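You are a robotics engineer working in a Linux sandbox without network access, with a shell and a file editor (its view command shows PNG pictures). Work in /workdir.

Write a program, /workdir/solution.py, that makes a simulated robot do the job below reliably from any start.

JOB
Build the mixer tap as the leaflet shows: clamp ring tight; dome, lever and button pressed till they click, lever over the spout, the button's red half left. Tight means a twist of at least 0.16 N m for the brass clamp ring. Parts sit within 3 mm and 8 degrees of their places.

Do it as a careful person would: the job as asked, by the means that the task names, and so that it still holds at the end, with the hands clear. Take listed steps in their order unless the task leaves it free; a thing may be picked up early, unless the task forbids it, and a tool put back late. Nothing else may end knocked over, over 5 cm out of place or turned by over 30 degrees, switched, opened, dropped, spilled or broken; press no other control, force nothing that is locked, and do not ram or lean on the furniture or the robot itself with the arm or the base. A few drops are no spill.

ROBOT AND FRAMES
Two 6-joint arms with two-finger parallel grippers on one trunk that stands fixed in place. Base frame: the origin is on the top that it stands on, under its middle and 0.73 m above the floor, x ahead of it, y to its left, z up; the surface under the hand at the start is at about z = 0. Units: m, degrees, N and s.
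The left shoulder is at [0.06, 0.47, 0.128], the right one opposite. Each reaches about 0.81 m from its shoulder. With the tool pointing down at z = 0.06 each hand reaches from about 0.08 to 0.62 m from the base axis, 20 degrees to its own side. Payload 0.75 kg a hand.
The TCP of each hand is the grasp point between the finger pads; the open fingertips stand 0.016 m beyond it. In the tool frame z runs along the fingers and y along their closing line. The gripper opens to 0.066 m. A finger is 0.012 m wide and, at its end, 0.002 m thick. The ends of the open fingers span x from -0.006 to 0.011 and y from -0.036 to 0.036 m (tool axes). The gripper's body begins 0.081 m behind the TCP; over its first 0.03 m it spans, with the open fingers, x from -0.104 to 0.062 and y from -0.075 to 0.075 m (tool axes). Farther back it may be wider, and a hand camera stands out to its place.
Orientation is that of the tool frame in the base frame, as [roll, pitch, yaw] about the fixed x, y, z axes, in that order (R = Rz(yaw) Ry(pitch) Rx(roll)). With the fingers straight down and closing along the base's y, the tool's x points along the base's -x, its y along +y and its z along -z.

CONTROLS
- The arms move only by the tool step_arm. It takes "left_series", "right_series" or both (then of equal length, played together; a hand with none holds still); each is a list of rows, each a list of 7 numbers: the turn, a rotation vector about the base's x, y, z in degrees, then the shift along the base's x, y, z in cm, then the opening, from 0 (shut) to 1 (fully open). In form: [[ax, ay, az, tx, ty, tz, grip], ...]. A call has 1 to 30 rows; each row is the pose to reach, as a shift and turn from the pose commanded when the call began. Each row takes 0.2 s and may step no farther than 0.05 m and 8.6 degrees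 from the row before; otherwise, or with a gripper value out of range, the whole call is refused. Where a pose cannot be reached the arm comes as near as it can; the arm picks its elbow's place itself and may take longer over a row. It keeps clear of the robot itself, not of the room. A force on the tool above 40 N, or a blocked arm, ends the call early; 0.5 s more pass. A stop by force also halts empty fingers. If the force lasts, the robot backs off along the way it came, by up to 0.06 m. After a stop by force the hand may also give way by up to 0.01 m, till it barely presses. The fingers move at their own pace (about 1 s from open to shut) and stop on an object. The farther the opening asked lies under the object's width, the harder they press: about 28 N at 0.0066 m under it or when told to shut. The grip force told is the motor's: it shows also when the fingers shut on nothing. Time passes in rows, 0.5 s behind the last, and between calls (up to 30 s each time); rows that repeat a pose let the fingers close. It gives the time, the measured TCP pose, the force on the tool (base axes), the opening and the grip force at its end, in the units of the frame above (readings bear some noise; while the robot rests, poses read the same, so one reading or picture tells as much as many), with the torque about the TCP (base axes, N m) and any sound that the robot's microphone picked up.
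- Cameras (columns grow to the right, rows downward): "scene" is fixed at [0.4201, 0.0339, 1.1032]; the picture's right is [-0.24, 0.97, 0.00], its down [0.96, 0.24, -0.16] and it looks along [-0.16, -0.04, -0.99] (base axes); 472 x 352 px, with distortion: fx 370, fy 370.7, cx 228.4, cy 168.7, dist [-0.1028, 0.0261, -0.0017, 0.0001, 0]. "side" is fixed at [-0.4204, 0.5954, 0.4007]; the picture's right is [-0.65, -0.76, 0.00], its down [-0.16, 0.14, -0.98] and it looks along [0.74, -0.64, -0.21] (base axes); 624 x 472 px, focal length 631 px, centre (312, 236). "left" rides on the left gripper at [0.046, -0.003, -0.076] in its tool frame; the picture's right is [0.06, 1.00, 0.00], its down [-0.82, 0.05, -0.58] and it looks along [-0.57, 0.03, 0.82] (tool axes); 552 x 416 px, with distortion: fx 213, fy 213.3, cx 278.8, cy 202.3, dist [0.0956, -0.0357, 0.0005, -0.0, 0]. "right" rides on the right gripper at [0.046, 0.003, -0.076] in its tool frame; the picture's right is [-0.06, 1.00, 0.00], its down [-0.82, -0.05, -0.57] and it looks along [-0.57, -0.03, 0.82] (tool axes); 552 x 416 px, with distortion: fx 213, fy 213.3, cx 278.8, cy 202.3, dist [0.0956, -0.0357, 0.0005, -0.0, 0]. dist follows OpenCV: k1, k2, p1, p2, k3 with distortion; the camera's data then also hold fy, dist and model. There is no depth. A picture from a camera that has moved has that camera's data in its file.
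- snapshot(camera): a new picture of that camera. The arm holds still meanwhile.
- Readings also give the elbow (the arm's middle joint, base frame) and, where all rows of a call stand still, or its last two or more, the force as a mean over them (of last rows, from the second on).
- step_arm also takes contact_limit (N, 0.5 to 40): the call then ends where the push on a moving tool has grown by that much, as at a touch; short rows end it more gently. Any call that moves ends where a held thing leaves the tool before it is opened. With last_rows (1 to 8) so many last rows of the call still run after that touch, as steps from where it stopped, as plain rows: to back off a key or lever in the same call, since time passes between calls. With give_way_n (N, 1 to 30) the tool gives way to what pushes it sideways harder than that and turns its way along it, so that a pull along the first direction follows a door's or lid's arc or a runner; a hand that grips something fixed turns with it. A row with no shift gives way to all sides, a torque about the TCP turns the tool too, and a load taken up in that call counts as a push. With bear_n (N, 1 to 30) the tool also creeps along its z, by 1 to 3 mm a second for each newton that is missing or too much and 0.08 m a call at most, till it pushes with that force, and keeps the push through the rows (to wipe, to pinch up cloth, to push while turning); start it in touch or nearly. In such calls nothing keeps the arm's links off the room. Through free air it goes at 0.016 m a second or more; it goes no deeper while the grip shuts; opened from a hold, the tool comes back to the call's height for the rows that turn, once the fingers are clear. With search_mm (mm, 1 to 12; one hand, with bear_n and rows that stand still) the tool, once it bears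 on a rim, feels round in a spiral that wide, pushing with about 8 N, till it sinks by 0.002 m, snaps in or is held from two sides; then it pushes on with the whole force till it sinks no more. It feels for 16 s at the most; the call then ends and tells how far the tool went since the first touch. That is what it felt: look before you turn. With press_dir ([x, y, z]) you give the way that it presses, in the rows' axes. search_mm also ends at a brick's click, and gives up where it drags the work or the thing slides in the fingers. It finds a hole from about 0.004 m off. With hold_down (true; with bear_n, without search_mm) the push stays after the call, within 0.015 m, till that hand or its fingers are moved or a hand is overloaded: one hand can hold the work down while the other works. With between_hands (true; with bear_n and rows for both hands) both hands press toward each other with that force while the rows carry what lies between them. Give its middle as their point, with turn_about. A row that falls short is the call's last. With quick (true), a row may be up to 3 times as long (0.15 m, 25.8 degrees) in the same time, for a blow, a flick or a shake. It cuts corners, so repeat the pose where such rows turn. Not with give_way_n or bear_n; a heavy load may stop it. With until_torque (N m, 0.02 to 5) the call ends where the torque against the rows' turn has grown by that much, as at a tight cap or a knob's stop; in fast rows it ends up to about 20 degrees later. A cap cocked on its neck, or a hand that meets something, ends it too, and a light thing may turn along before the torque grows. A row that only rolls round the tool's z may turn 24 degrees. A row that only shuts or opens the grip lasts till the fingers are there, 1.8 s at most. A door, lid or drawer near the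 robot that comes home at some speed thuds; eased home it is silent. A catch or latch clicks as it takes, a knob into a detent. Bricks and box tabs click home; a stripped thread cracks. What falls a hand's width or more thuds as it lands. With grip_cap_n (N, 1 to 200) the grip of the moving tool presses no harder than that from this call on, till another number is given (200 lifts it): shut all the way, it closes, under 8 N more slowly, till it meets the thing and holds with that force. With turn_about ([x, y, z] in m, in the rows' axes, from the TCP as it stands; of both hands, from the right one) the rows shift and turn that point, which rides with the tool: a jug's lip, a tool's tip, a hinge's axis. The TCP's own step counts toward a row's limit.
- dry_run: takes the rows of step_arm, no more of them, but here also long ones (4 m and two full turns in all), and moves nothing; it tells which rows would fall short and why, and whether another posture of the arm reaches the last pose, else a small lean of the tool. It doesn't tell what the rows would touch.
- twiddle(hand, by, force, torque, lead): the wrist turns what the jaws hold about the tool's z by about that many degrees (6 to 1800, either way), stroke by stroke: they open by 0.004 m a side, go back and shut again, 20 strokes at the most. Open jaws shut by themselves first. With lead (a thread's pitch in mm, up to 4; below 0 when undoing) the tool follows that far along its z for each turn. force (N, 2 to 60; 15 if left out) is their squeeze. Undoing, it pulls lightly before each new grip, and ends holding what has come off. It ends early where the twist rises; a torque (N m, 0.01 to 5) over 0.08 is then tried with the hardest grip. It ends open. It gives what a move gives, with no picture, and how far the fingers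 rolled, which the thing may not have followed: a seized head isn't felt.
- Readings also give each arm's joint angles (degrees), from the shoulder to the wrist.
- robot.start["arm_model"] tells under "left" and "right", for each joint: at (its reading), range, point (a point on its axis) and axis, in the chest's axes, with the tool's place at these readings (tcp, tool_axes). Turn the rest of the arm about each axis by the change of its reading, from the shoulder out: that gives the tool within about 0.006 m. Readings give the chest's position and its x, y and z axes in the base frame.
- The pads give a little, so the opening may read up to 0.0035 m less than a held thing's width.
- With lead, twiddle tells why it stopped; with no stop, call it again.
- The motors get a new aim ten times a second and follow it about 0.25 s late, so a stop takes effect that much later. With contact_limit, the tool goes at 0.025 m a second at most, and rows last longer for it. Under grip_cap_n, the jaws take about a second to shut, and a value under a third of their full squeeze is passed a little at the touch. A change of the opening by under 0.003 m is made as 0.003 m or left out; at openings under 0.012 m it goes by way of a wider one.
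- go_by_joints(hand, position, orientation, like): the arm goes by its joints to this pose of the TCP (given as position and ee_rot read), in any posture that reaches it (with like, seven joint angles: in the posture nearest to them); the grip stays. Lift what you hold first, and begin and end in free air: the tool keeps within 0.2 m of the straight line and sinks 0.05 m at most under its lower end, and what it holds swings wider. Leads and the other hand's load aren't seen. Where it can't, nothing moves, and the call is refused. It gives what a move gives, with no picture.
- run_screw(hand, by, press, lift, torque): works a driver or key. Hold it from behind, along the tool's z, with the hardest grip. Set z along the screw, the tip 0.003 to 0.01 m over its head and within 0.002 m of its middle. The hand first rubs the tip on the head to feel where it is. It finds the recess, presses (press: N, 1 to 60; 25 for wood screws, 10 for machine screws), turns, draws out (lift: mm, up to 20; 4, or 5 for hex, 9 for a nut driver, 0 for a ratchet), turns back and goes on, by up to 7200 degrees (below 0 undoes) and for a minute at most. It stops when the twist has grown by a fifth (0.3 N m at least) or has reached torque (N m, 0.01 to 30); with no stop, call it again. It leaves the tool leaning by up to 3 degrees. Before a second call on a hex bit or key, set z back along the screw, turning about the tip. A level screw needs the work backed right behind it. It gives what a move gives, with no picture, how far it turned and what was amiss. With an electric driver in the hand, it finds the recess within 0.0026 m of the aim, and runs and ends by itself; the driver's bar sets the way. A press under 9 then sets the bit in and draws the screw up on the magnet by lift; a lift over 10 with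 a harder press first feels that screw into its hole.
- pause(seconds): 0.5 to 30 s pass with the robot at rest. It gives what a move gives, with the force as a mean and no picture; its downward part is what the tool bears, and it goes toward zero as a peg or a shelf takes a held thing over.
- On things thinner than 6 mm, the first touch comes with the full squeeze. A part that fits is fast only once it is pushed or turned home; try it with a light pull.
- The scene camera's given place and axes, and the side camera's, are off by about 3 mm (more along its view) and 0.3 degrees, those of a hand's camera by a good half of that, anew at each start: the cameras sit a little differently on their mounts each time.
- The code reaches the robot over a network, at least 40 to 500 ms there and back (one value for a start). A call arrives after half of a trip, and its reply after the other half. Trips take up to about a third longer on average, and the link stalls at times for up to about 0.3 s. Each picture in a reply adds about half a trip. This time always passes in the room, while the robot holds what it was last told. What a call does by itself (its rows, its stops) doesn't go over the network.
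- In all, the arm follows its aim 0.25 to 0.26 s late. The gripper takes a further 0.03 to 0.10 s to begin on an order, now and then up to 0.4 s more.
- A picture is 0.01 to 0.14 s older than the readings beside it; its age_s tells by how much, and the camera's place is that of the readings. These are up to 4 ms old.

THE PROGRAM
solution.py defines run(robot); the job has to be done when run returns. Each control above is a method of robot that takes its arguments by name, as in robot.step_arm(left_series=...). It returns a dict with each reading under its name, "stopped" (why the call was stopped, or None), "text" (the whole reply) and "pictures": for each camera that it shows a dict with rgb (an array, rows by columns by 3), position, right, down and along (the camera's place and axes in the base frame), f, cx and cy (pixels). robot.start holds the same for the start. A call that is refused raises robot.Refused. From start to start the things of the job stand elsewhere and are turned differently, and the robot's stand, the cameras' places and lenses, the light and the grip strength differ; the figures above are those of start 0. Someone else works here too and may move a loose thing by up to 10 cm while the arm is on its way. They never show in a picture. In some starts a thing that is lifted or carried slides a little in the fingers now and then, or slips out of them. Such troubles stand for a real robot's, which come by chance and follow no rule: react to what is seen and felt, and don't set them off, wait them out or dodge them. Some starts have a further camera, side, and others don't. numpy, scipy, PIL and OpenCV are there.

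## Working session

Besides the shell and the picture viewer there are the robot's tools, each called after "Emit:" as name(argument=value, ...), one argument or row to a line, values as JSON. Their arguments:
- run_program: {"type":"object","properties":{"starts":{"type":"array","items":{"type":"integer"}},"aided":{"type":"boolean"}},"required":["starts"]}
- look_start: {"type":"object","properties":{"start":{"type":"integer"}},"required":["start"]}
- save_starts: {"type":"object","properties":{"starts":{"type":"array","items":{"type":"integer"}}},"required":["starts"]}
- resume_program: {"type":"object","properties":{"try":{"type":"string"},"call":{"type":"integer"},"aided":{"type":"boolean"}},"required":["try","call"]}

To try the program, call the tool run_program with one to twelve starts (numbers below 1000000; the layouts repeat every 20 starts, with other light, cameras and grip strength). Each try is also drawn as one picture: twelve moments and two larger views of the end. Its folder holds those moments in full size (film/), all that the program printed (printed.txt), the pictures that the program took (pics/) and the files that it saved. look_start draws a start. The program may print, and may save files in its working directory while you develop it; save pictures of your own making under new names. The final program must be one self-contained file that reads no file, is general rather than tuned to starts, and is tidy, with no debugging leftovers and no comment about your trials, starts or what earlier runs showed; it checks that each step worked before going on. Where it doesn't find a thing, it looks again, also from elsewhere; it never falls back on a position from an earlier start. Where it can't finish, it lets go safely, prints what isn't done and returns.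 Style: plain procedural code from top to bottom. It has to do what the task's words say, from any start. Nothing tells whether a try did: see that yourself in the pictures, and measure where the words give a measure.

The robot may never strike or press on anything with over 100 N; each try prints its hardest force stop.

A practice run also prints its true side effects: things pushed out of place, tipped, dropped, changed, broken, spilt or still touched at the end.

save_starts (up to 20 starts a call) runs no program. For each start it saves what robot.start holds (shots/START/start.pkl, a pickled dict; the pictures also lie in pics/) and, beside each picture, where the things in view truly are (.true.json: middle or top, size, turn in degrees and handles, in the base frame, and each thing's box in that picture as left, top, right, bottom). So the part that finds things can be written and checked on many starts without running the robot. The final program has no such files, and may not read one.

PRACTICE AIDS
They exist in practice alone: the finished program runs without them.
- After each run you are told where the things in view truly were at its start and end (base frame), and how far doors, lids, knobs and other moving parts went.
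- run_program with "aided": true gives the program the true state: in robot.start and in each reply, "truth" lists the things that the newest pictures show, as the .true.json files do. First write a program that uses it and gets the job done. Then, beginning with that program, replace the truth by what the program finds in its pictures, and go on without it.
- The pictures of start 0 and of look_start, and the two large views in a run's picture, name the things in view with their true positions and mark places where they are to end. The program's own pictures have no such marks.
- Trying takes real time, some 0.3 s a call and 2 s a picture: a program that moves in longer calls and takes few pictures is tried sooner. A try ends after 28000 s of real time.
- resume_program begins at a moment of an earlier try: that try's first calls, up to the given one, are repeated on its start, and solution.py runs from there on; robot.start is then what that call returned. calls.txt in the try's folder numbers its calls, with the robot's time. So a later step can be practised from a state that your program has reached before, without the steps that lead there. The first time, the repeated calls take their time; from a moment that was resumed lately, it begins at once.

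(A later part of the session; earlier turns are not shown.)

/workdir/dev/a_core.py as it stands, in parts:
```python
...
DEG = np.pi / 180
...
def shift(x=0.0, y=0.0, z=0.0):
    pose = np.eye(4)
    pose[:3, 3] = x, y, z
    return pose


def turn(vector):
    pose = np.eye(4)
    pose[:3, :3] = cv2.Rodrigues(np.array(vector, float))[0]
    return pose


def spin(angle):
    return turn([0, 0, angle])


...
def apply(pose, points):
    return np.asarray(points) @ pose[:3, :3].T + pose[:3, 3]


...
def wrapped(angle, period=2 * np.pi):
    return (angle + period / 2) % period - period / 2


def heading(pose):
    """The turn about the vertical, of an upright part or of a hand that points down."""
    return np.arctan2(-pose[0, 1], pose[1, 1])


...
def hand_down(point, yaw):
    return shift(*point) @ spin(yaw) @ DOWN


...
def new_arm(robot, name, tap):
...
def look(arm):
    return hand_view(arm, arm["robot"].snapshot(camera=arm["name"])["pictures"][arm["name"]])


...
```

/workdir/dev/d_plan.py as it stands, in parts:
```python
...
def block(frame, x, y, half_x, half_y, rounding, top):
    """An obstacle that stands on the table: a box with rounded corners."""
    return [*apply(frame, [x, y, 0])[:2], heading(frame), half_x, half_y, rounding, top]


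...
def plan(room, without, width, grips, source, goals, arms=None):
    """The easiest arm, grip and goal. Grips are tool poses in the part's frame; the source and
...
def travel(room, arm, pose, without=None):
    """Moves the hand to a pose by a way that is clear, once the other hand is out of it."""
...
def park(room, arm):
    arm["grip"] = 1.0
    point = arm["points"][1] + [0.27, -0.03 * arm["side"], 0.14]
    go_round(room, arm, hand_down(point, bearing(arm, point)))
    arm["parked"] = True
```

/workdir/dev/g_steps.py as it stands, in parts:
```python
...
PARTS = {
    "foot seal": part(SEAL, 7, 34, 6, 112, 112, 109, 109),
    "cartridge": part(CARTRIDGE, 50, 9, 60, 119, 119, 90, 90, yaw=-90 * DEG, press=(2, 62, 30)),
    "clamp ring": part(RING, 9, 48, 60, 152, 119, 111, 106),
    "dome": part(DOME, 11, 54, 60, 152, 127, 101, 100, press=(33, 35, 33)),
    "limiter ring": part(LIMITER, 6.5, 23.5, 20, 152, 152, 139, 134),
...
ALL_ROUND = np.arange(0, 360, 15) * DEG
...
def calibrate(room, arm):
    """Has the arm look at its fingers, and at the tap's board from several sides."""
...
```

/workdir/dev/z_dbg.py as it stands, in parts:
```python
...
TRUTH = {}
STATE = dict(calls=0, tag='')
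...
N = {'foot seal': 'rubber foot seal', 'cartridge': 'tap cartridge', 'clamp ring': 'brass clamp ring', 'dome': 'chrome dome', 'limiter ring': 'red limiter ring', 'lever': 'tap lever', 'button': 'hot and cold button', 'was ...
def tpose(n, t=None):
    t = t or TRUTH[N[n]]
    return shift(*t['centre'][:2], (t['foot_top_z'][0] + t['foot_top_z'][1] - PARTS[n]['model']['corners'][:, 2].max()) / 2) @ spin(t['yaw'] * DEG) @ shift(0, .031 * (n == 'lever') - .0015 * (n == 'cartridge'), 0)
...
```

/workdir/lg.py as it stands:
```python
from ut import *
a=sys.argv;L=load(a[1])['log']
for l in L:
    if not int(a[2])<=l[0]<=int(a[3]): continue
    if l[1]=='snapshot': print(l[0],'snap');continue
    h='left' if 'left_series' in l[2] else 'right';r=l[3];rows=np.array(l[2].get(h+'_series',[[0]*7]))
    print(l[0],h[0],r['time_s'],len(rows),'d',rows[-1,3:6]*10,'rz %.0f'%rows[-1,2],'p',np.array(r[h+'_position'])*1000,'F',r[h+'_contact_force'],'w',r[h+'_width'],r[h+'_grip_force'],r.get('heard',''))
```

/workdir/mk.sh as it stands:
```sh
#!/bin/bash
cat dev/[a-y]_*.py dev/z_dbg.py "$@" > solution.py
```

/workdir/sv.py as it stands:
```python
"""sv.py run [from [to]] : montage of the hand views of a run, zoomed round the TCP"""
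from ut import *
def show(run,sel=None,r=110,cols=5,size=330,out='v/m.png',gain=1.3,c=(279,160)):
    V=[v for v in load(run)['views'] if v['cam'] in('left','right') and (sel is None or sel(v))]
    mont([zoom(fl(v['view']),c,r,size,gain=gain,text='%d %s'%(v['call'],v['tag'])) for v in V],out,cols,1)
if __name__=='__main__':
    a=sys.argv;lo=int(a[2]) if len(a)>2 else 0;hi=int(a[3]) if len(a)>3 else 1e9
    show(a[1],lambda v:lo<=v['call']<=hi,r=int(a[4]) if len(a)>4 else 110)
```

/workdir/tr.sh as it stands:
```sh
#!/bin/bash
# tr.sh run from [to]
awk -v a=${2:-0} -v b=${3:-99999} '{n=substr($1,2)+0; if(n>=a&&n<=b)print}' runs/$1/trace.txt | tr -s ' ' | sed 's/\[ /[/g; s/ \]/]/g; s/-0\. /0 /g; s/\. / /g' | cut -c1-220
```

View /workdir/start0/pics/000_scene.png

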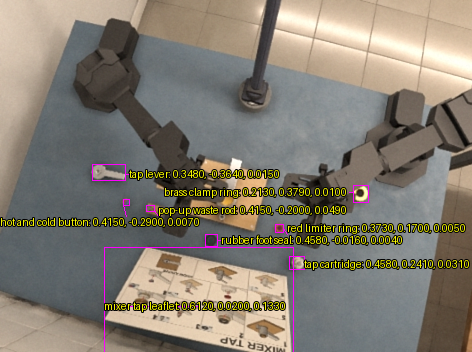

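```bash
cd /workdir && python3 lg.py 014_start14 70 95; echo; python3 lg.py 014_start14 379 400; echo; python3 lg.py 014_start1 333 353; python3 -c "
from sv import *
show('014_start14',lambda v:v['call'] in (71,74,79,81,85,380,383,387,395,401),r=130)"
```

```text
70 l 93.7 16 d [ -80.2 -193.3 -155.5] rz 110 p [245.7 251.8 112.8] F [-1.3, 2.0, 0.3] w 0.0289 0.1 
71 snap
72 l 94.8 2 d [  2.7  -3.1 -21.4] rz -1 p [250.8 246.2  94.4] F [0.4, 1.0, 1.0] w 0.0289 0.1 
73 l 95.6 1 d [-2.9  4.1 -4.3] rz -0 p [248.9 249.2  89.2] F [0.3, 0.0, 0.0] w 0.0289 0.1 
74 snap
75 l 96.5 1 d [  0.7  -1.2 -11.8] rz 0 p [248.5 249.   77.5] F [1.0, -0.7, 0.4] w 0.0289 0.1 
76 l 97.5 2 d [ -0.4   0.6 -10.9] rz -0 p [248.2 249.5  67.3] F [0.8, -0.4, 0.8] w 0.0289 0.0 
77 l 98.9 2 d [0. 0. 0.] rz 0 p [248.3 249.8  66.6] F [0.3, -0.7, 1.3] w 0.0 25.3 
78 l 100.7 2 d [0. 0. 0.] rz 0 p [248.1 250.2  66. ] F [0.0, 0.7, 0.8] w 0.066 0.0 
79 snap
80 l 101.8 2 d [ 2.  -3.3 48.3] rz 0 p [247.5 250.7 105.3] F [-0.5, 0.3, -3.0] w 0.066 0.0 
81 snap
82 l 105.7 16 d [ 79.7 194.  162.1] rz -109 p [329.1 439.2 268.5] F [0.7, -0.1, -0.9] w 0.066 0.0 
83 snap
84 l 108.2 9 d [ -84.5 -167.7 -161. ] rz -57 p [244.5 273.  118.4] F [0.9, -0.5, 0.4] w 0.0289 0.0 
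85 snap
86 l 109.5 3 d [ -0.7  -2.2 -25.6] rz 1 p [245.2 271.4  91.4] F [1.2, -1.2, 0.9] w 0.0289 0.1 
87 snap
88 l 110.6 2 d [  1.2   1.  -16.6] rz -1 p [246.1 271.2  75.2] F [0.2, -0.7, 0.6] w 0.0289 0.0 
89 l 111.4 1 d [-3.7  0.7  1.3] rz 0 p [244.8 271.9  74.6] F [1.1, -1.1, 0.4] w 0.0289 0.1 
90 l 112.4 2 d [  0.6  -1.2 -12.3] rz 0 p [243.6 271.3  63.7] F [0.6, -1.2, 1.5] w 0.0289 0.0 
91 l 113.2 1 d [ 1.6 -0.  -0.5] rz -0 p [245.1 271.3  63. ] F [-0.6, -0.4, 1.8] w 0.0289 0.1 
92 l 114.0 1 d [-1.4 -0.4  6.7] rz -0 p [243.7 271.5  63.5] F [2.2, -2.5, -1.3] w 0.0289 0.0 
93 l 114.8 1 d [ 2.6  0.1 -0.6] rz 0 p [244.  271.8  63.5] F [2.4, -1.5, -0.3] w 0.0289 0.0 
94 l 115.5 1 d [ 0.2 -0.3 -0.2] rz 0 p [245.6 271.4  63.6] F [2.7, -2.5, 0.0] w 0.0289 0.1 
95 l 116.3 1 d [-2.2  0.2  0.7] rz -0 p [244.3 271.4  64.2] F [0.8, -0.8, -0.5] w 0.0289 0.1 

379 r 479.7 13 d [  36.2  112.8 -195.4] rz -98 p [ 365.1 -332.    78.3] F [1.0, 0.2, 0.8] w 0.066 0.1 
380 snap
381 r 480.8 2 d [  2.4  -1.9 -22.5] rz -2 p [ 366.3 -333.5   56.5] F [0.8, -0.2, 1.4] w 0.066 0.0 
382 r 481.6 1 d [-0.2  2.7 -0.5] rz 0 p [ 366.6 -332.    54.9] F [0.8, -0.1, 0.8] w 0.066 0.0 
383 snap
384 r 482.9 3 d [ -1.3  -1.1 -25. ] rz -0 p [ 369.2 -332.5   35.7] F [0.0, 0.8, 10.8] w 0.066 0.1 
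385 r 483.8 2 d [0. 0. 0.] rz 0 p [ 368.6 -329.9   38.7] F [-0.1, 0.7, 1.4] w 0.0527 0.0 
386 r 485.0 2 d [0. 0. 0.] rz 0 p [ 368.8 -330.3   38.7] F [-0.7, 0.2, 0.3] w 0.066 0.1 
387 snap
388 r 486.1 2 d [ 1.5  0.8 45.3] rz -0 p [ 368.5 -332.    75.5] F [0.0, -0.1, -1.8] w 0.066 0.1 
389 snap
390 r 489.6 14 d [ -43.2 -113.   188.7] rz 100 p [ 330.6 -441.7  265.7] F [0.4, -0.1, -2.0] w 0.066 0.0 
391 snap
392 r 493.3 14 d [  31.   112.6 -195.5] rz -102 p [ 359.5 -330.6   79.9] F [0.7, -0.5, 0.8] w 0.066 0.0 
393 snap
394 r 494.6 3 d [  1.6  -2.5 -24. ] rz -1 p [ 360.9 -331.4   56. ] F [1.0, -0.2, 0.7] w 0.066 0.0 
395 snap
396 r 495.9 3 d [ -0.6   0.1 -24.5] rz 0 p [ 364.2 -330.8   35.4] F [-0.9, -0.2, 10.1] w 0.0656 0.1 
397 r 501.7 2 d [0. 0. 0.] rz 0 p [ 362.7 -327.7   39.5] F [-5.0, -0.3, 22.7] w 0.0425 32.4 
398 r 503.1 4 d [ 6.6  4.  59.3] rz -1 p [ 365.1 -330.1   79.5] F [0.2, -0.5, -1.8] w 0.0 19.3 
399 snap
400 r 505.0 2 d [0. 0. 0.] rz 0 p [ 364.9 -330.3   80.8] F [1.2, 0.6, -1.2] w 0.0656 0.0 

333 r 452.9 17 d [ 113.1  164.6 -183.7] rz -128 p [ 443.4 -274.5   81.7] F [-3.1, -2.1, 0.8] w 0.0659 0.0 
334 snap
335 r 454.3 3 d [ -7.3  -5.5 -26.1] rz -2 p [ 436.3 -279.7   60.3] F [1.6, 0.6, 1.2] w 0.0659 0.1 
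336 r 455.1 1 d [ 2.   3.  -1.7] rz 1 p [ 437.5 -277.4   57.9] F [-0.4, 0.1, 1.1] w 0.0659 0.1 
337 r 456.0 1 d [ 0.9  0.5 -0.4] rz 0 p [ 438.7 -276.6   56.8] F [0.0, -0.8, 1.4] w 0.0659 0.0 
338 snap
339 r 457.3 2 d [ -1.2  -2.3 -21.3] rz 1 p [ 438.3 -280.2   40.7] F [1.2, 0.1, 4.6] w 0.0659 0.1 
340 r 459.2 2 d [0. 0. 0.] rz 0 p [ 435.4 -274.8   46.4] F [-2.5, 1.2, 14.7] w 0.0307 32.3 
341 r 461.5 2 d [0. 0. 0.] rz 0 p [ 435.8 -274.    46.2] F [2.9, 1.6, 0.1] w 0.0656 0.1 
342 snap
343 r 462.7 2 d [ 1.7  0.9 56.2] rz 0 p [ 435.6 -279.4   77.2] F [0.2, 0.6, -1.3] w 0.0656 0.1 
344 snap
345 r 467.0 17 d [-112.7 -164.1  180.5] rz 129 p [ 330.2 -441.1  272.5] F [1.9, 0.1, 1.1] w 0.0656 0.1 
346 snap
347 r 470.1 10 d [ 119.5  174.3 -186.1] rz 36 p [ 445.9 -268.2   84.6] F [-4.1, -1.3, -0.4] w 0.0656 0.0 
348 snap
349 r 471.5 3 d [ -2.8  -1.4 -28.7] rz 1 p [ 445.4 -269.3   59.3] F [0.6, 0.4, 0.5] w 0.0656 0.0 
350 snap
351 r 473.0 3 d [  0.3  -1.1 -27.2] rz -3 p [ 446.9 -271.1   37.9] F [1.9, 1.0, 10.9] w 0.0656 0.1 
352 r 475.0 2 d [0. 0. 0.] rz 0 p [ 447.3 -267.    42.7] F [0.2, 0.3, 18.3] w 0.0 26.1 
353 r 476.8 2 d [0. 0. 0.] rz 0 p [ 444.7 -264.    36.9] F [-0.1, 1.1, 9.4] w 0.0659 0.1 
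```

View /workdir/v/m.png

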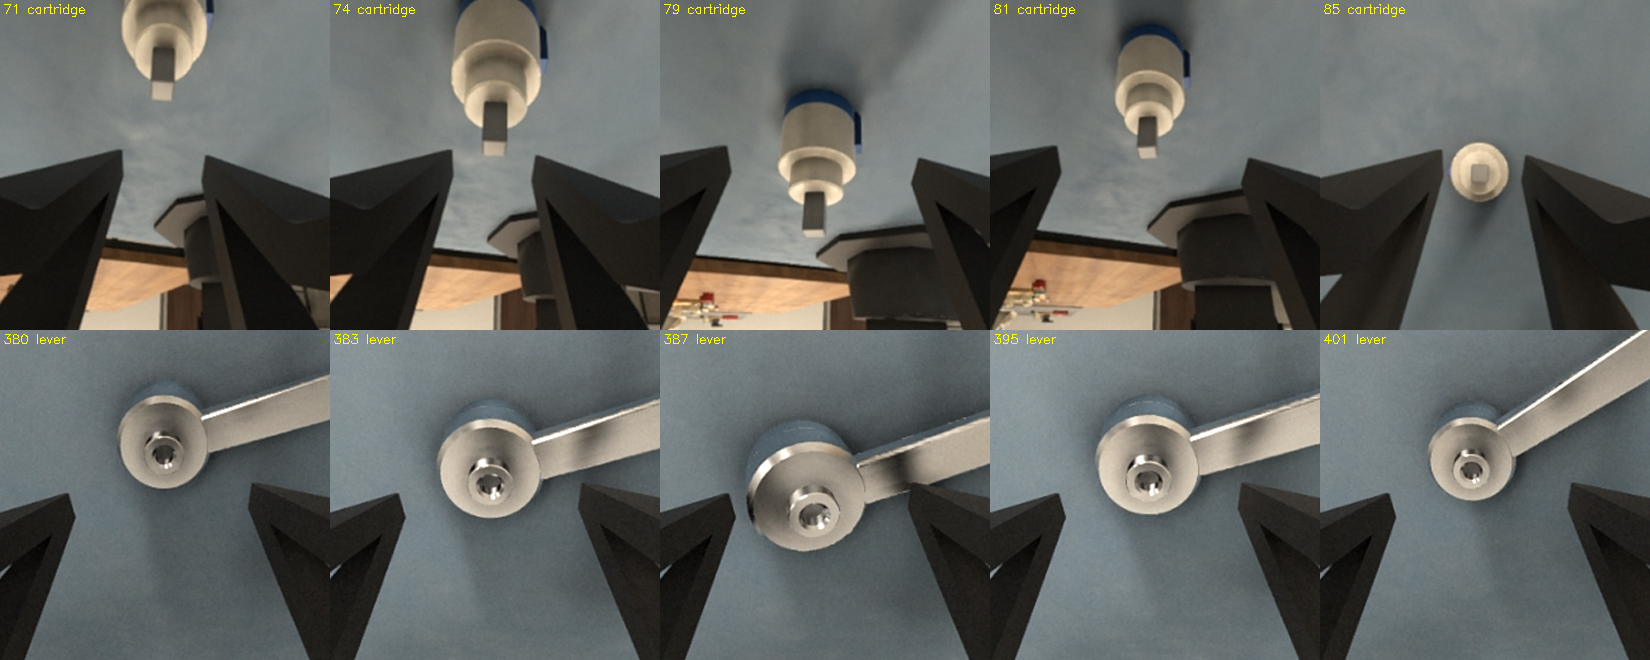

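```bash
cd /workdir && ./tr.sh 014_start14 83 200; python3 lg.py 014_start14 96 135; python3 -c "
from sv import *
show('014_start14',lambda v:86<v['call']<150,r=130)"
```

```text
[83] locate cartridge [0.236, 0.27, 0.031] 116.0 0
[83] plan left 3.9416 lean 25.0 yaws -64.0 90.0
[85] sight 0.8859 ERR [0.7 -0.7 0.1] yaw 1 | true [-147.7 320.7 0.] tilt 0
[87] sight 0.9127 ERR [0.6 -0.9 0.1] yaw -0 | true [-147.7 320.7 0.] tilt 0
[98] held 0.3095 [0 0.7 -0.2 0.9 0.2 0.] ERR [2.7 -5.4 0.5] yaw -0 | true [-150.7 325.7 43.5] tilt 1
[101] held 0.3125 [0 -0.1 -1 -0.4 -0.4 -0.] ERR [0.1 4.9 2.] yaw 0 | true [0.5 -3 138.5] tilt 1
[103] held 0.378 [0.1 0.3 -0.5 -0.1 -0.5 0.] ERR [-0.4 5.9 3.1] yaw 0 | true [1.5 -6 124.5] tilt 1
[116] held 0.3614 [0.3 0.1 0.7 -0.4 -0.3 -0.] ERR [0.5 9.8 -1.1] yaw 1 | true [-0.5 3.1 108.5] tilt 12
[116] dip 0.1075 3.3
[119] held 0.3951 [-0.4 1.1 -0.3 0.5 0.2 0.] ERR [-0.3 11.3 -2.9] yaw 1 | true [-1.5 -10 126.5] tilt 17
[136] held 0.314 [-0.3 -0.2 1 -0.6 0.1 0.] ERR [0.2 14 -4.6] yaw 2 | true [0.5 -2.9 112.] tilt 27
[136] dip 0.1064 -2.6
[145] held 0.2625 [0.3 1.1 -0.9 0.3 -0.6 0.] ERR [0.2 14.5 -7.3] yaw 3 | true [-1.5 -14.9 133.] tilt 31
[162] held 0.3333 [-0.2 -1 -0.1 -0.2 0 0.] ERR [1.7 20.1 -11.4] yaw 7 | true [3.5 -5.8 117.] tilt 53
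[162] dip 0.1057 -1.1
[165] held 0.4886 [0.5 -0.7 -0.3 0.1 -0.6 0.] ERR [1.5 19.1 -14.2] yaw 7 | true [-2.5 -19.8 137.5] tilt 58
[178] held 0.5361 [-0.5 0.7 -1.3 1.5 0.2 -0.] ERR [-0.5 19.7 -15.2] yaw 1 | true [-0.5 -21 101.] tilt 58
[178] dip 0.0858 -1.5
[182] seated 0.3306 [-0.3 0 -2.9 -0.3 -1 -0.8] ERR [0.6 70.2 69.1] yaw -4 | true [-1.5 -70.1 18.] tilt 0
[182] seated 0.3361 [-0.3 -0.8 0 0.2 -0.1 -0.4] ERR [1.1 69.2 72.] yaw -3 | true [-1.5 -70.1 18.] tilt 0
[184] locate clamp ring [0.395, 0.358, 0.01] -75.0 0
[184] plan left 3.1995 lean 25.0 yaws -15.0 -60.0
[186] sight 0.7267 ERR [-1.1 -0.8 0.1] yaw 0 | true [10 408 0.] tilt 0
[188] sight 0.7209 ERR [-0.9 -0.6 0.1] yaw 0 | true [10 408 0.] tilt 0
[195] held 0.7824 [-0.2 0.1 -2.1 -0.1 -0.7 -0.] ERR [-0.3 -0.4 -0.2] yaw 0 | true [8 408 41.] tilt 0
[198] held 0.7278 [-0.2 0.2 -2 -0.7 -0.3 -0.] ERR [0.9 -0.8 0.3] yaw 0 | true [-5 -3 173.5] tilt 1
96 l 117.7 2 d [0. 0. 0.] rz 0 p [243.9 271.   65.4] F [1.9, -0.5, 0.5] w 0.0078 32.4 
97 l 119.1 4 d [ 1.7 -2.2 47.6] rz -0 p [243.5 271.6 108.1] F [0.4, -0.4, -2.0] w 0.0078 31.9 
98 snap
99 l 120.6 4 d [-0.9  3.2 94.9] rz -0 p [244.1 272.2 201.3] F [-0.1, 0.6, -3.2] w 0.0078 32.1 
100 l 125.4 21 d [ 144.4 -305.7   -1.5] rz 153 p [390.2 -31.3 199.9] F [-4.4, 4.8, -2.4] w 0.0078 31.7 
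101 snap
102 l 126.3 1 d [-1.7  1.2 -4.7] rz -0 p [390.4 -33.6 186.5] F [4.7, -5.5, 1.6] w 0.0078 31.8 
103 snap
104 l 127.7 3 d [ -0.8  -0.5 -18.5] rz -0 p [389.  -33.4 180.3] F [0.0, -1.8, 0.8] w 0.0078 31.5 
105 l 128.5 1 d [ 1.6 -1.8  0.8] rz 0 p [389.  -33.5 180.1] F [-2.1, 3.4, -0.7] w 0.0078 32.1 
106 l 129.2 1 d [ 0.2 -0.3  0.1] rz 0 p [389.  -33.5 180.1] F [-2.8, 4.1, -0.9] w 0.0078 31.7 
107 l 130.1 1 d [ 0.2 -0.3  0.1] rz 0 p [390.4 -34.9 179.5] F [3.1, -2.2, 4.2] w 0.0078 31.8 
108 l 133.2 12 d [  5.3  11.4 -20. ] rz 0 p [389.8 -30.6 173.1] F [2.3, -3.8, 10.9] w 0.0078 31.9 
109 l 134.6 4 d [-0.1 -0.  -6.4] rz -0 p [389.8 -30.1 172.7] F [0.9, -0.9, 14.8] w 0.0078 32.5 
110 l 136.1 4 d [ 1.7  3.1 -7.1] rz 0 p [389.1 -28.2 171.8] F [-3.3, 3.4, 15.8] w 0.0078 32.1 
111 l 137.7 5 d [ 1.7  3.2 -7.7] rz 0 p [389.  -27.2 171.3] F [-2.1, -0.3, 21.7] w 0.0078 31.8 
112 l 139.1 4 d [ 1.6  3.3 -7.1] rz 0 p [388.7 -26.5 170.5] F [-4.8, 3.3, 23.1] w 0.0082 32.1 
113 l 140.7 5 d [ 1.6  3.4 -7.3] rz -0 p [388.1 -23.  166.2] F [-8.1, 7.5, 22.9] w 0.0078 32.0 
114 l 141.8 3 d [-0.3  0.2 -4.4] rz -0 p [388.  -22.6 165.8] F [-4.9, 6.4, 33.1] w 0.0078 32.1 
115 l 143.0 3 d [-12.5 -10.5  48.1] rz -1 p [388.  -22.3 165.6] F [-0.3, -0.3, 3.3] w 0.0078 32.3 
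116 snap
117 l 144.5 4 d [ -2.9 -10.5  22.9] rz 1 p [386.9 -32.  172.7] F [3.9, -4.5, 1.0] w 0.0078 32.7 
118 l 145.3 1 d [-0.7 -0.7  7.5] rz -1 p [386.6 -32.3 181.1] F [4.6, -5.9, 0.8] w 0.0078 32.0 
119 snap
120 l 146.2 1 d [ 0.3 -0.7  0.4] rz 0 p [386.8 -32.6 181.8] F [2.7, -3.7, -0.1] w 0.0078 32.4 
121 l 147.3 2 d [  1.   -1.7 -13.8] rz 0 p [386.8 -34.4 181.9] F [-1.0, 1.9, -1.6] w 0.0078 31.9 
122 l 148.1 1 d [ 0.3  1.7 -1.9] rz -0 p [386.2 -32.7 182.4] F [-1.3, 2.3, -1.7] w 0.0078 31.8 
123 l 148.9 1 d [ 0.9 -1.1 -1.8] rz 0 p [386.4 -32.7 179.8] F [-2.6, 3.2, -1.0] w 0.0078 31.7 
124 l 149.7 1 d [ 0.5 -0.6  0.3] rz 0 p [386.9 -33.6 180.2] F [-1.8, 2.5, -1.5] w 0.0078 31.7 
125 l 150.7 2 d [ 3.   1.2 -2.1] rz -0 p [388.5 -33.  177.9] F [-3.4, 4.4, -2.9] w 0.0078 32.5 
126 l 151.8 3 d [ 0.7 -0.9 -4.3] rz -0 p [388.5 -34.5 174.3] F [-3.8, 5.2, -2.1] w 0.0078 31.3 
127 l 152.8 2 d [-0.6  1.3  2.9] rz 0 p [389.7 -34.2 169.4] F [4.0, -4.1, 0.8] w 0.0078 31.4 
128 l 154.0 3 d [-0.   0.5 -5.5] rz 0 p [389.8 -34.3 168.1] F [2.3, -2.5, 5.5] w 0.0078 32.2 
129 l 157.4 14 d [  4.5   8.1 -24.8] rz 0 p [389.  -32.  167.9] F [-1.6, 0.4, 14.9] w 0.0078 32.1 
130 l 158.8 4 d [ 1.6  3.2 -6.9] rz -0 p [388.9 -29.1 167. ] F [-4.3, 3.8, 14.2] w 0.0078 31.9 
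131 l 160.4 5 d [ 1.5  3.3 -7.7] rz -0 p [388.7 -28.3 166.4] F [-2.6, 1.7, 22.6] w 0.0078 31.9 
132 l 162.0 5 d [ 1.5  3.4 -7.3] rz -0 p [388.8 -27.5 165.6] F [-3.9, 2.5, 26.9] w 0.0078 31.9 
133 l 163.6 5 d [ 1.4  3.5 -7.3] rz -0 p [388.7 -24.4 164.7] F [-9.5, 8.6, 22.1] w 0.0078 32.3 
134 l 165.1 5 d [ 1.4  3.6 -7.3] rz -0 p [388.6 -23.9 164.5] F [-10.8, 11.0, 35.0] w 0.0078 32.1 
135 l 166.3 3 d [-13.5 -17.1  57.8] rz -1 p [388.8 -23.9 165.1] F [-3.2, 5.1, -2.6] w 0.0078 32.1 
```

View /workdir/v/m.png

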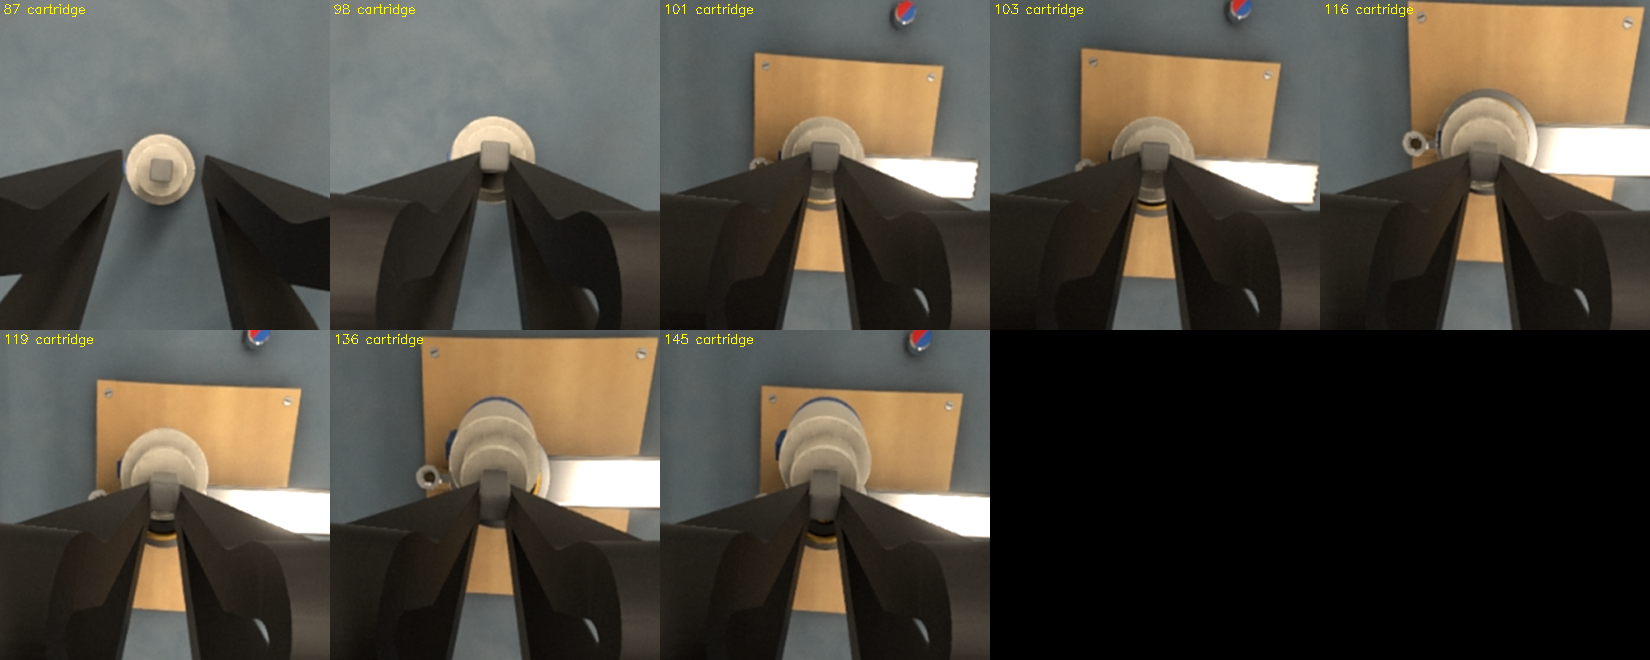

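```bash
cd /workdir && cat > dev/m2.py <<'EOF'
def look_at(room, spot, yaws=ALL_ROUND):
    poses = [hand_down([0, 0, 0], yaw) @ turn([0, -lean, 0]) @ shift(0.035, 0, -0.12) for lean in np.array([0, 18, 35]) * DEG for yaw in yaws]
    arm, pose, _ = plan(room, None, 0.066, poses, (shift(*spot), 0), [(shift(*spot), 0)])
    arm["grip"] = 1.0
    travel(room, arm, shift(*spot) @ pose)
    return look(arm)
def main(robot):
    rod=TRUTH['pop-up waste rod']['centre'] if 'pop-up waste rod' in TRUTH else [.415,-.2]
    tap=shift(round((rod[0]-.115)/.05)*.05+.035,round((rod[1]+.2)/.05)*.05,0)
    room=dict(robot=robot,tap=tap,arms=[new_arm(robot,n,tap) for n in('left','right')],places={},fixtures=[])
    for a in room['arms']: park(room,a)
    robot.snapshot(camera='scene')
    rod=TRUTH['pop-up waste rod']['centre'];tap[:]=shift(round((rod[0]-.115)/.05)*.05+.035,round((rod[1]+.2)/.05)*.05,0)
    STATE['tap']=tap[:3,3];STATE['W']=np.eye(4)
    room['fixtures']=[block(tap,.08,-.2,.016,.025,0,.034)]
    for n in PARTS:
        if N[n] in TRUTH: room['places'][n]=tpose(n)
    t=TRUTH.get('mixer tap leaflet')
    if t:
        F=shift(*t['centre'][:2])@spin((t['yaw']+90)*DEG)
        room['fixtures']+=[block(F,.0+k*.02,0,.1,.21,0,min(.27,(k+1)*.0286)) for k in range(10)]
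    for a in room['arms'][::-1]:
        STATE['tag']='cal';calibrate(room,a)
    for n in PARTS:
        if N[n] in TRUTH: room['places'][n]=tpose(n)
    for n in sorted(room['places'],key=lambda n:-room['places'][n][1,3]):
        STATE['tag']=n;yaws=ALL_ROUND
        for k in range(3 if n=='cartridge' else 1):
            try:
                v=look_at(room,apply(tpose(n),[0,0,PARTS[n]['model']['corners'][:,2].max()/2]),yaws)
                yaws=yaws[np.abs(wrapped(yaws-heading(v['tool'])))>70*DEG]
            except Setback as e: print(n,k,e)
EOF
./mk.sh dev/m2.py
```

```text
(no output)
```

Emit:
run_program(
  starts=[40,41,42,43,44,45,46,47,48,49],
  aided=true,
)

```text
start 40: the program ran to its end; ended at 85 s after 51 calls; force stops 0; side effects: none; picture: runs/015_start40/film.png
truly, at the start (base frame, m): rubber foot seal middle [0.458, -0.016, 0.004], turned 137.0 degrees; tap cartridge middle [0.458, 0.241, 0.031], turned -145.0 degrees; red limiter ring middle [0.373, 0.17, 0.005], turned -56.0 degrees; pop-up waste rod middle [0.415, -0.2, 0.049], turned -90.0 degrees; brass clamp ring middle [0.213, 0.379, 0.01], turned -87.0 degrees; chrome dome middle [0.246, -0.185, 0.018], turned -20.0 degrees; tap lever middle [0.348, -0.364, 0.015], turned -176.0 degrees; hot and cold button middle [0.415, -0.29, 0.007], turned 70.0 degrees; mixer tap leaflet middle [0.612, 0.02, 0.133], turned -87.0 degrees
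truly, at the end (base frame, m): rubber foot seal middle [0.458, -0.016, 0.004], turned 137.0 degrees; tap cartridge middle [0.458, 0.241, 0.031], turned -145.0 degrees; red limiter ring middle [0.373, 0.17, 0.005], turned -56.0 degrees; pop-up waste rod middle [0.415, -0.2, 0.049], turned -90.0 degrees; brass clamp ring middle [0.213, 0.379, 0.01], turned -87.0 degrees; chrome dome middle [0.246, -0.185, 0.018], turned -20.0 degrees; tap lever middle [0.348, -0.364, 0.015], turned -176.0 degrees; hot and cold button middle [0.415, -0.29, 0.007], turned 70.0 degrees

start 41: the program ran to its end; ended at 82 s after 52 calls; force stops 0; side effects: none; picture: runs/015_start41/film.png
truly, at the start (base frame, m): rubber foot seal middle [0.534, 0.051, 0.004], turned 113.0 degrees; tap cartridge middle [0.348, 0.382, 0.031], turned 97.0 degrees; red limiter ring middle [0.075, 0.178, 0.005], turned 116.0 degrees; pop-up waste rod middle [0.465, -0.15, 0.049], turned -90.0 degrees; brass clamp ring middle [0.298, 0.276, 0.01], turned -21.0 degrees; chrome dome middle [0.318, -0.115, 0.018], turned 9.0 degrees; tap lever middle [0.466, -0.287, 0.015], turned 71.0 degrees; hot and cold button middle [0.473, -0.094, 0.007], turned -167.0 degrees; mixer tap leaflet middle [0.68, 0.062, 0.133], turned -92.0 degrees
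truly, at the end (base frame, m): rubber foot seal middle [0.534, 0.051, 0.004], turned 113.0 degrees; tap cartridge middle [0.348, 0.382, 0.031], turned 97.0 degrees; red limiter ring middle [0.075, 0.178, 0.005], turned 116.0 degrees; pop-up waste rod middle [0.465, -0.15, 0.049], turned -90.0 degrees; brass clamp ring middle [0.298, 0.276, 0.01], turned -21.0 degrees; chrome dome middle [0.318, -0.115, 0.018], turned 9.0 degrees; tap lever middle [0.466, -0.287, 0.015], turned 71.0 degrees; hot and cold button middle [0.473, -0.094, 0.007], turned -167.0 degrees; mixer tap leaflet middle [0.68, 0.062, 0.133], turned -92.0 degrees

start 42: the program ran to its end; ended at 76 s after 51 calls; force stops 0; side effects: none; picture: runs/015_start42/film.png
truly, at the start (base frame, m): rubber foot seal middle [0.091, 0.124, 0.004], turned 138.0 degrees; tap cartridge middle [0.286, 0.096, 0.031], turned -111.0 degrees; red limiter ring middle [0.223, 0.219, 0.005], turned 48.0 degrees; pop-up waste rod middle [0.265, -0.2, 0.049], turned -90.0 degrees; brass clamp ring middle [0.273, 0.329, 0.01], turned -174.0 degrees; chrome dome middle [0.084, -0.167, 0.018], turned 89.0 degrees; tap lever middle [0.228, -0.351, 0.015], turned -117.0 degrees; hot and cold button middle [0.252, -0.274, 0.007], turned 72.0 degrees; mixer tap leaflet middle [0.463, 0.075, 0.133], turned -99.0 degrees
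truly, at the end (base frame, m): rubber foot seal middle [0.091, 0.124, 0.004], turned 138.0 degrees; tap cartridge middle [0.286, 0.096, 0.031], turned -111.0 degrees; red limiter ring middle [0.223, 0.219, 0.005], turned 48.0 degrees; pop-up waste rod middle [0.265, -0.2, 0.049], turned -90.0 degrees; brass clamp ring middle [0.273, 0.329, 0.01], turned -174.0 degrees; chrome dome middle [0.084, -0.167, 0.018], turned 89.0 degrees; tap lever middle [0.228, -0.351, 0.015], turned -117.0 degrees; hot and cold button middle [0.252, -0.274, 0.007], turned 72.0 degrees; mixer tap leaflet middle [0.463, 0.075, 0.133], turned -99.0 degrees

start 43: the program ran to its end; ended at 77 s after 51 calls; force stops 0; side effects: none; picture: runs/015_start43/film.png
truly, at the start (base frame, m): rubber foot seal middle [0.048, 0.216, 0.004], turned -167.0 degrees; tap cartridge middle [0.269, 0.312, 0.031], turned 130.0 degrees; red limiter ring middle [0.154, 0.335, 0.005], turned -111.0 degrees; pop-up waste rod middle [0.265, -0.15, 0.049], turned -90.0 degrees; brass clamp ring middle [0.249, 0.219, 0.01], turned -85.0 degrees; chrome dome middle [0.036, -0.102, 0.018], turned 96.0 degrees; tap lever middle [0.266, -0.228, 0.015], turned 109.0 degrees; hot and cold button middle [0.309, -0.075, 0.007], turned 85.0 degrees; mixer tap leaflet middle [0.451, 0.125, 0.133], turned -88.0 degrees
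truly, at the end (base frame, m): rubber foot seal middle [0.048, 0.216, 0.004], turned -167.0 degrees; tap cartridge middle [0.269, 0.312, 0.031], turned 130.0 degrees; red limiter ring middle [0.154, 0.335, 0.005], turned -111.0 degrees; pop-up waste rod middle [0.265, -0.15, 0.049], turned -90.0 degrees; brass clamp ring middle [0.249, 0.219, 0.01], turned -85.0 degrees; chrome dome middle [0.036, -0.102, 0.018], turned 96.0 degrees; tap lever middle [0.266, -0.228, 0.015], turned 109.0 degrees; hot and cold button middle [0.309, -0.075, 0.007], turned 85.0 degrees; mixer tap leaflet middle [0.451, 0.125, 0.133], turned -88.0 degrees

start 44: the program ran to its end; ended at 84 s after 51 calls; force stops 0; side effects: none; picture: runs/015_start44/film.png
truly, at the start (base frame, m): rubber foot seal middle [0.321, 0.203, 0.004], turned 9.0 degrees; tap cartridge middle [0.292, 0.371, 0.031], turned -89.0 degrees; red limiter ring middle [0.425, 0.051, 0.005], turned 95.0 degrees; pop-up waste rod middle [0.365, -0.15, 0.049], turned -90.0 degrees; brass clamp ring middle [0.134, 0.268, 0.01], turned -27.0 degrees; chrome dome middle [0.215, -0.198, 0.018], turned -148.0 degrees; tap lever middle [0.289, -0.376, 0.015], turned -89.0 degrees; hot and cold button middle [0.424, -0.189, 0.007], turned -166.0 degrees; mixer tap leaflet middle [0.562, 0.055, 0.133], turned -87.0 degrees
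truly, at the end (base frame, m): rubber foot seal middle [0.321, 0.203, 0.004], turned 9.0 degrees; tap cartridge middle [0.292, 0.371, 0.031], turned -89.0 degrees; red limiter ring middle [0.425, 0.051, 0.005], turned 95.0 degrees; pop-up waste rod middle [0.365, -0.15, 0.049], turned -90.0 degrees; brass clamp ring middle [0.134, 0.268, 0.01], turned -27.0 degrees; chrome dome middle [0.215, -0.198, 0.018], turned -148.0 degrees; tap lever middle [0.289, -0.376, 0.015], turned -89.0 degrees; hot and cold button middle [0.424, -0.189, 0.007], turned -166.0 degrees

start 45: the program ran to its end; ended at 87 s after 51 calls; force stops 0; side effects: none; picture: runs/015_start45/film.png
truly, at the start (base frame, m): rubber foot seal middle [0.445, 0.378, 0.004], turned 38.0 degrees; tap cartridge middle [0.414, 0.165, 0.031], turned -46.0 degrees; red limiter ring middle [0.206, 0.268, 0.005], turned 67.0 degrees; pop-up waste rod middle [0.415, -0.2, 0.049], turned -90.0 degrees; brass clamp ring middle [0.131, 0.124, 0.01], turned 131.0 degrees; chrome dome middle [0.178, -0.218, 0.018], turned -99.0 degrees; tap lever middle [0.454, -0.401, 0.015], turned -35.0 degrees; hot and cold button middle [0.288, -0.145, 0.007], turned -40.0 degrees; mixer tap leaflet middle [0.593, 0.094, 0.133], turned -85.0 degrees
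truly, at the end (base frame, m): rubber foot seal middle [0.445, 0.378, 0.004], turned 38.0 degrees; tap cartridge middle [0.414, 0.165, 0.031], turned -46.0 degrees; red limiter ring middle [0.206, 0.268, 0.005], turned 67.0 degrees; pop-up waste rod middle [0.415, -0.2, 0.049], turned -90.0 degrees; brass clamp ring middle [0.131, 0.124, 0.01], turned 131.0 degrees; chrome dome middle [0.178, -0.218, 0.018], turned -99.0 degrees; tap lever middle [0.454, -0.401, 0.015], turned -35.0 degrees; hot and cold button middle [0.288, -0.145, 0.007], turned -40.0 degrees

start 46: the program ran to its end; ended at 85 s after 51 calls; force stops 0; side effects: none; picture: runs/015_start46/film.png
truly, at the start (base frame, m): rubber foot seal middle [0.238, 0.424, 0.004], turned 43.0 degrees; tap cartridge middle [0.252, 0.278, 0.031], turned 7.0 degrees; red limiter ring middle [0.23, 0.216, 0.005], turned 20.0 degrees; pop-up waste rod middle [0.265, -0.15, 0.049], turned -90.0 degrees; brass clamp ring middle [0.316, 0.007, 0.01], turned -116.0 degrees; chrome dome middle [-0.082, -0.077, 0.018], turned 41.0 degrees; tap lever middle [0.204, -0.343, 0.015], turned 42.0 degrees; hot and cold button middle [0.072, -0.226, 0.007], turned -122.0 degrees; mixer tap leaflet middle [0.481, 0.087, 0.133], turned -90.0 degrees
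truly, at the end (base frame, m): rubber foot seal middle [0.238, 0.424, 0.004], turned 43.0 degrees; tap cartridge middle [0.252, 0.278, 0.031], turned 7.0 degrees; red limiter ring middle [0.23, 0.216, 0.005], turned 20.0 degrees; pop-up waste rod middle [0.265, -0.15, 0.049], turned -90.0 degrees; brass clamp ring middle [0.316, 0.007, 0.01], turned -116.0 degrees; chrome dome middle [-0.082, -0.077, 0.018], turned 41.0 degrees; tap lever middle [0.204, -0.343, 0.015], turned 42.0 degrees; hot and cold button middle [0.072, -0.226, 0.007], turned -122.0 degrees; mixer tap leaflet middle [0.481, 0.087, 0.133], turned -90.0 degrees

start 47: the program ran to its end; ended at 78 s after 51 calls; force stops 0; side effects: none; picture: runs/015_start47/film.png
truly, at the start (base frame, m): rubber foot seal middle [0.443, 0.031, 0.004], turned 41.0 degrees; tap cartridge middle [0.252, 0.215, 0.031], turned 28.0 degrees; red limiter ring middle [0.332, 0.338, 0.005], turned 52.0 degrees; pop-up waste rod middle [0.415, -0.2, 0.049], turned -90.0 degrees; brass clamp ring middle [0.45, 0.175, 0.01], turned -26.0 degrees; chrome dome middle [0.218, -0.15, 0.018], turned 63.0 degrees; tap lever middle [0.209, -0.415, 0.015], turned -151.0 degrees; hot and cold button middle [0.479, -0.132, 0.007], turned -134.0 degrees; mixer tap leaflet middle [0.647, -0.081, 0.133], turned -91.0 degrees
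truly, at the end (base frame, m): rubber foot seal middle [0.443, 0.031, 0.004], turned 41.0 degrees; tap cartridge middle [0.252, 0.215, 0.031], turned 28.0 degrees; red limiter ring middle [0.332, 0.338, 0.005], turned 52.0 degrees; pop-up waste rod middle [0.415, -0.2, 0.049], turned -90.0 degrees; brass clamp ring middle [0.45, 0.175, 0.01], turned -26.0 degrees; chrome dome middle [0.218, -0.15, 0.018], turned 63.0 degrees; tap lever middle [0.209, -0.415, 0.015], turned -151.0 degrees; hot and cold button middle [0.479, -0.132, 0.007], turned -134.0 degrees

start 48: the program ran to its end; ended at 81 s after 51 calls; force stops 0; side effects: none; picture: runs/015_start48/film.png
truly, at the start (base frame, m): rubber foot seal middle [0.295, 0.281, 0.004], turned 111.0 degrees; tap cartridge middle [0.453, 0.263, 0.031], turned -80.0 degrees; red limiter ring middle [0.045, 0.224, 0.005], turned -145.0 degrees; pop-up waste rod middle [0.415, -0.1, 0.049], turned -90.0 degrees; brass clamp ring middle [0.383, 0.277, 0.01], turned 3.0 degrees; chrome dome middle [0.128, -0.033, 0.018], turned 70.0 degrees; tap lever middle [0.265, -0.251, 0.015], turned -33.0 degrees; hot and cold button middle [0.307, -0.112, 0.007], turned 126.0 degrees
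truly, at the end (base frame, m): rubber foot seal middle [0.295, 0.281, 0.004], turned 111.0 degrees; tap cartridge middle [0.453, 0.263, 0.031], turned -80.0 degrees; red limiter ring middle [0.045, 0.224, 0.005], turned -145.0 degrees; pop-up waste rod middle [0.415, -0.1, 0.049], turned -90.0 degrees; brass clamp ring middle [0.383, 0.277, 0.01], turned 3.0 degrees; chrome dome middle [0.128, -0.033, 0.018], turned 70.0 degrees; tap lever middle [0.265, -0.251, 0.015], turned -33.0 degrees; hot and cold button middle [0.307, -0.112, 0.007], turned 126.0 degrees

start 49: the program ran to its end; ended at 91 s after 52 calls; force stops 0; side effects: none; picture: runs/015_start49/film.png
truly, at the start (base frame, m): rubber foot seal middle [0.38, 0.048, 0.004], turned 6.0 degrees; tap cartridge middle [0.296, 0.155, 0.031], turned -58.0 degrees; red limiter ring middle [0.092, 0.015, 0.005], turned -124.0 degrees; pop-up waste rod middle [0.315, -0.2, 0.049], turned -90.0 degrees; brass clamp ring middle [0.217, 0.18, 0.01], turned -146.0 degrees; chrome dome middle [0.071, -0.24, 0.018], turned -163.0 degrees; tap lever middle [0.415, -0.225, 0.015], turned 54.0 degrees; hot and cold button middle [0.361, -0.041, 0.007], turned 104.0 degrees; mixer tap leaflet middle [0.539, 0.075, 0.133], turned -86.0 degrees
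truly, at the end (base frame, m): rubber foot seal middle [0.38, 0.048, 0.004], turned 6.0 degrees; tap cartridge middle [0.296, 0.155, 0.031], turned -58.0 degrees; red limiter ring middle [0.092, 0.015, 0.005], turned -124.0 degrees; pop-up waste rod middle [0.315, -0.2, 0.049], turned -90.0 degrees; brass clamp ring middle [0.217, 0.18, 0.01], turned -146.0 degrees; chrome dome middle [0.071, -0.24, 0.018], turned -163.0 degrees; tap lever middle [0.415, -0.225, 0.015], turned 54.0 degrees; hot and cold button middle [0.361, -0.041, 0.007], turned 104.0 degrees
```

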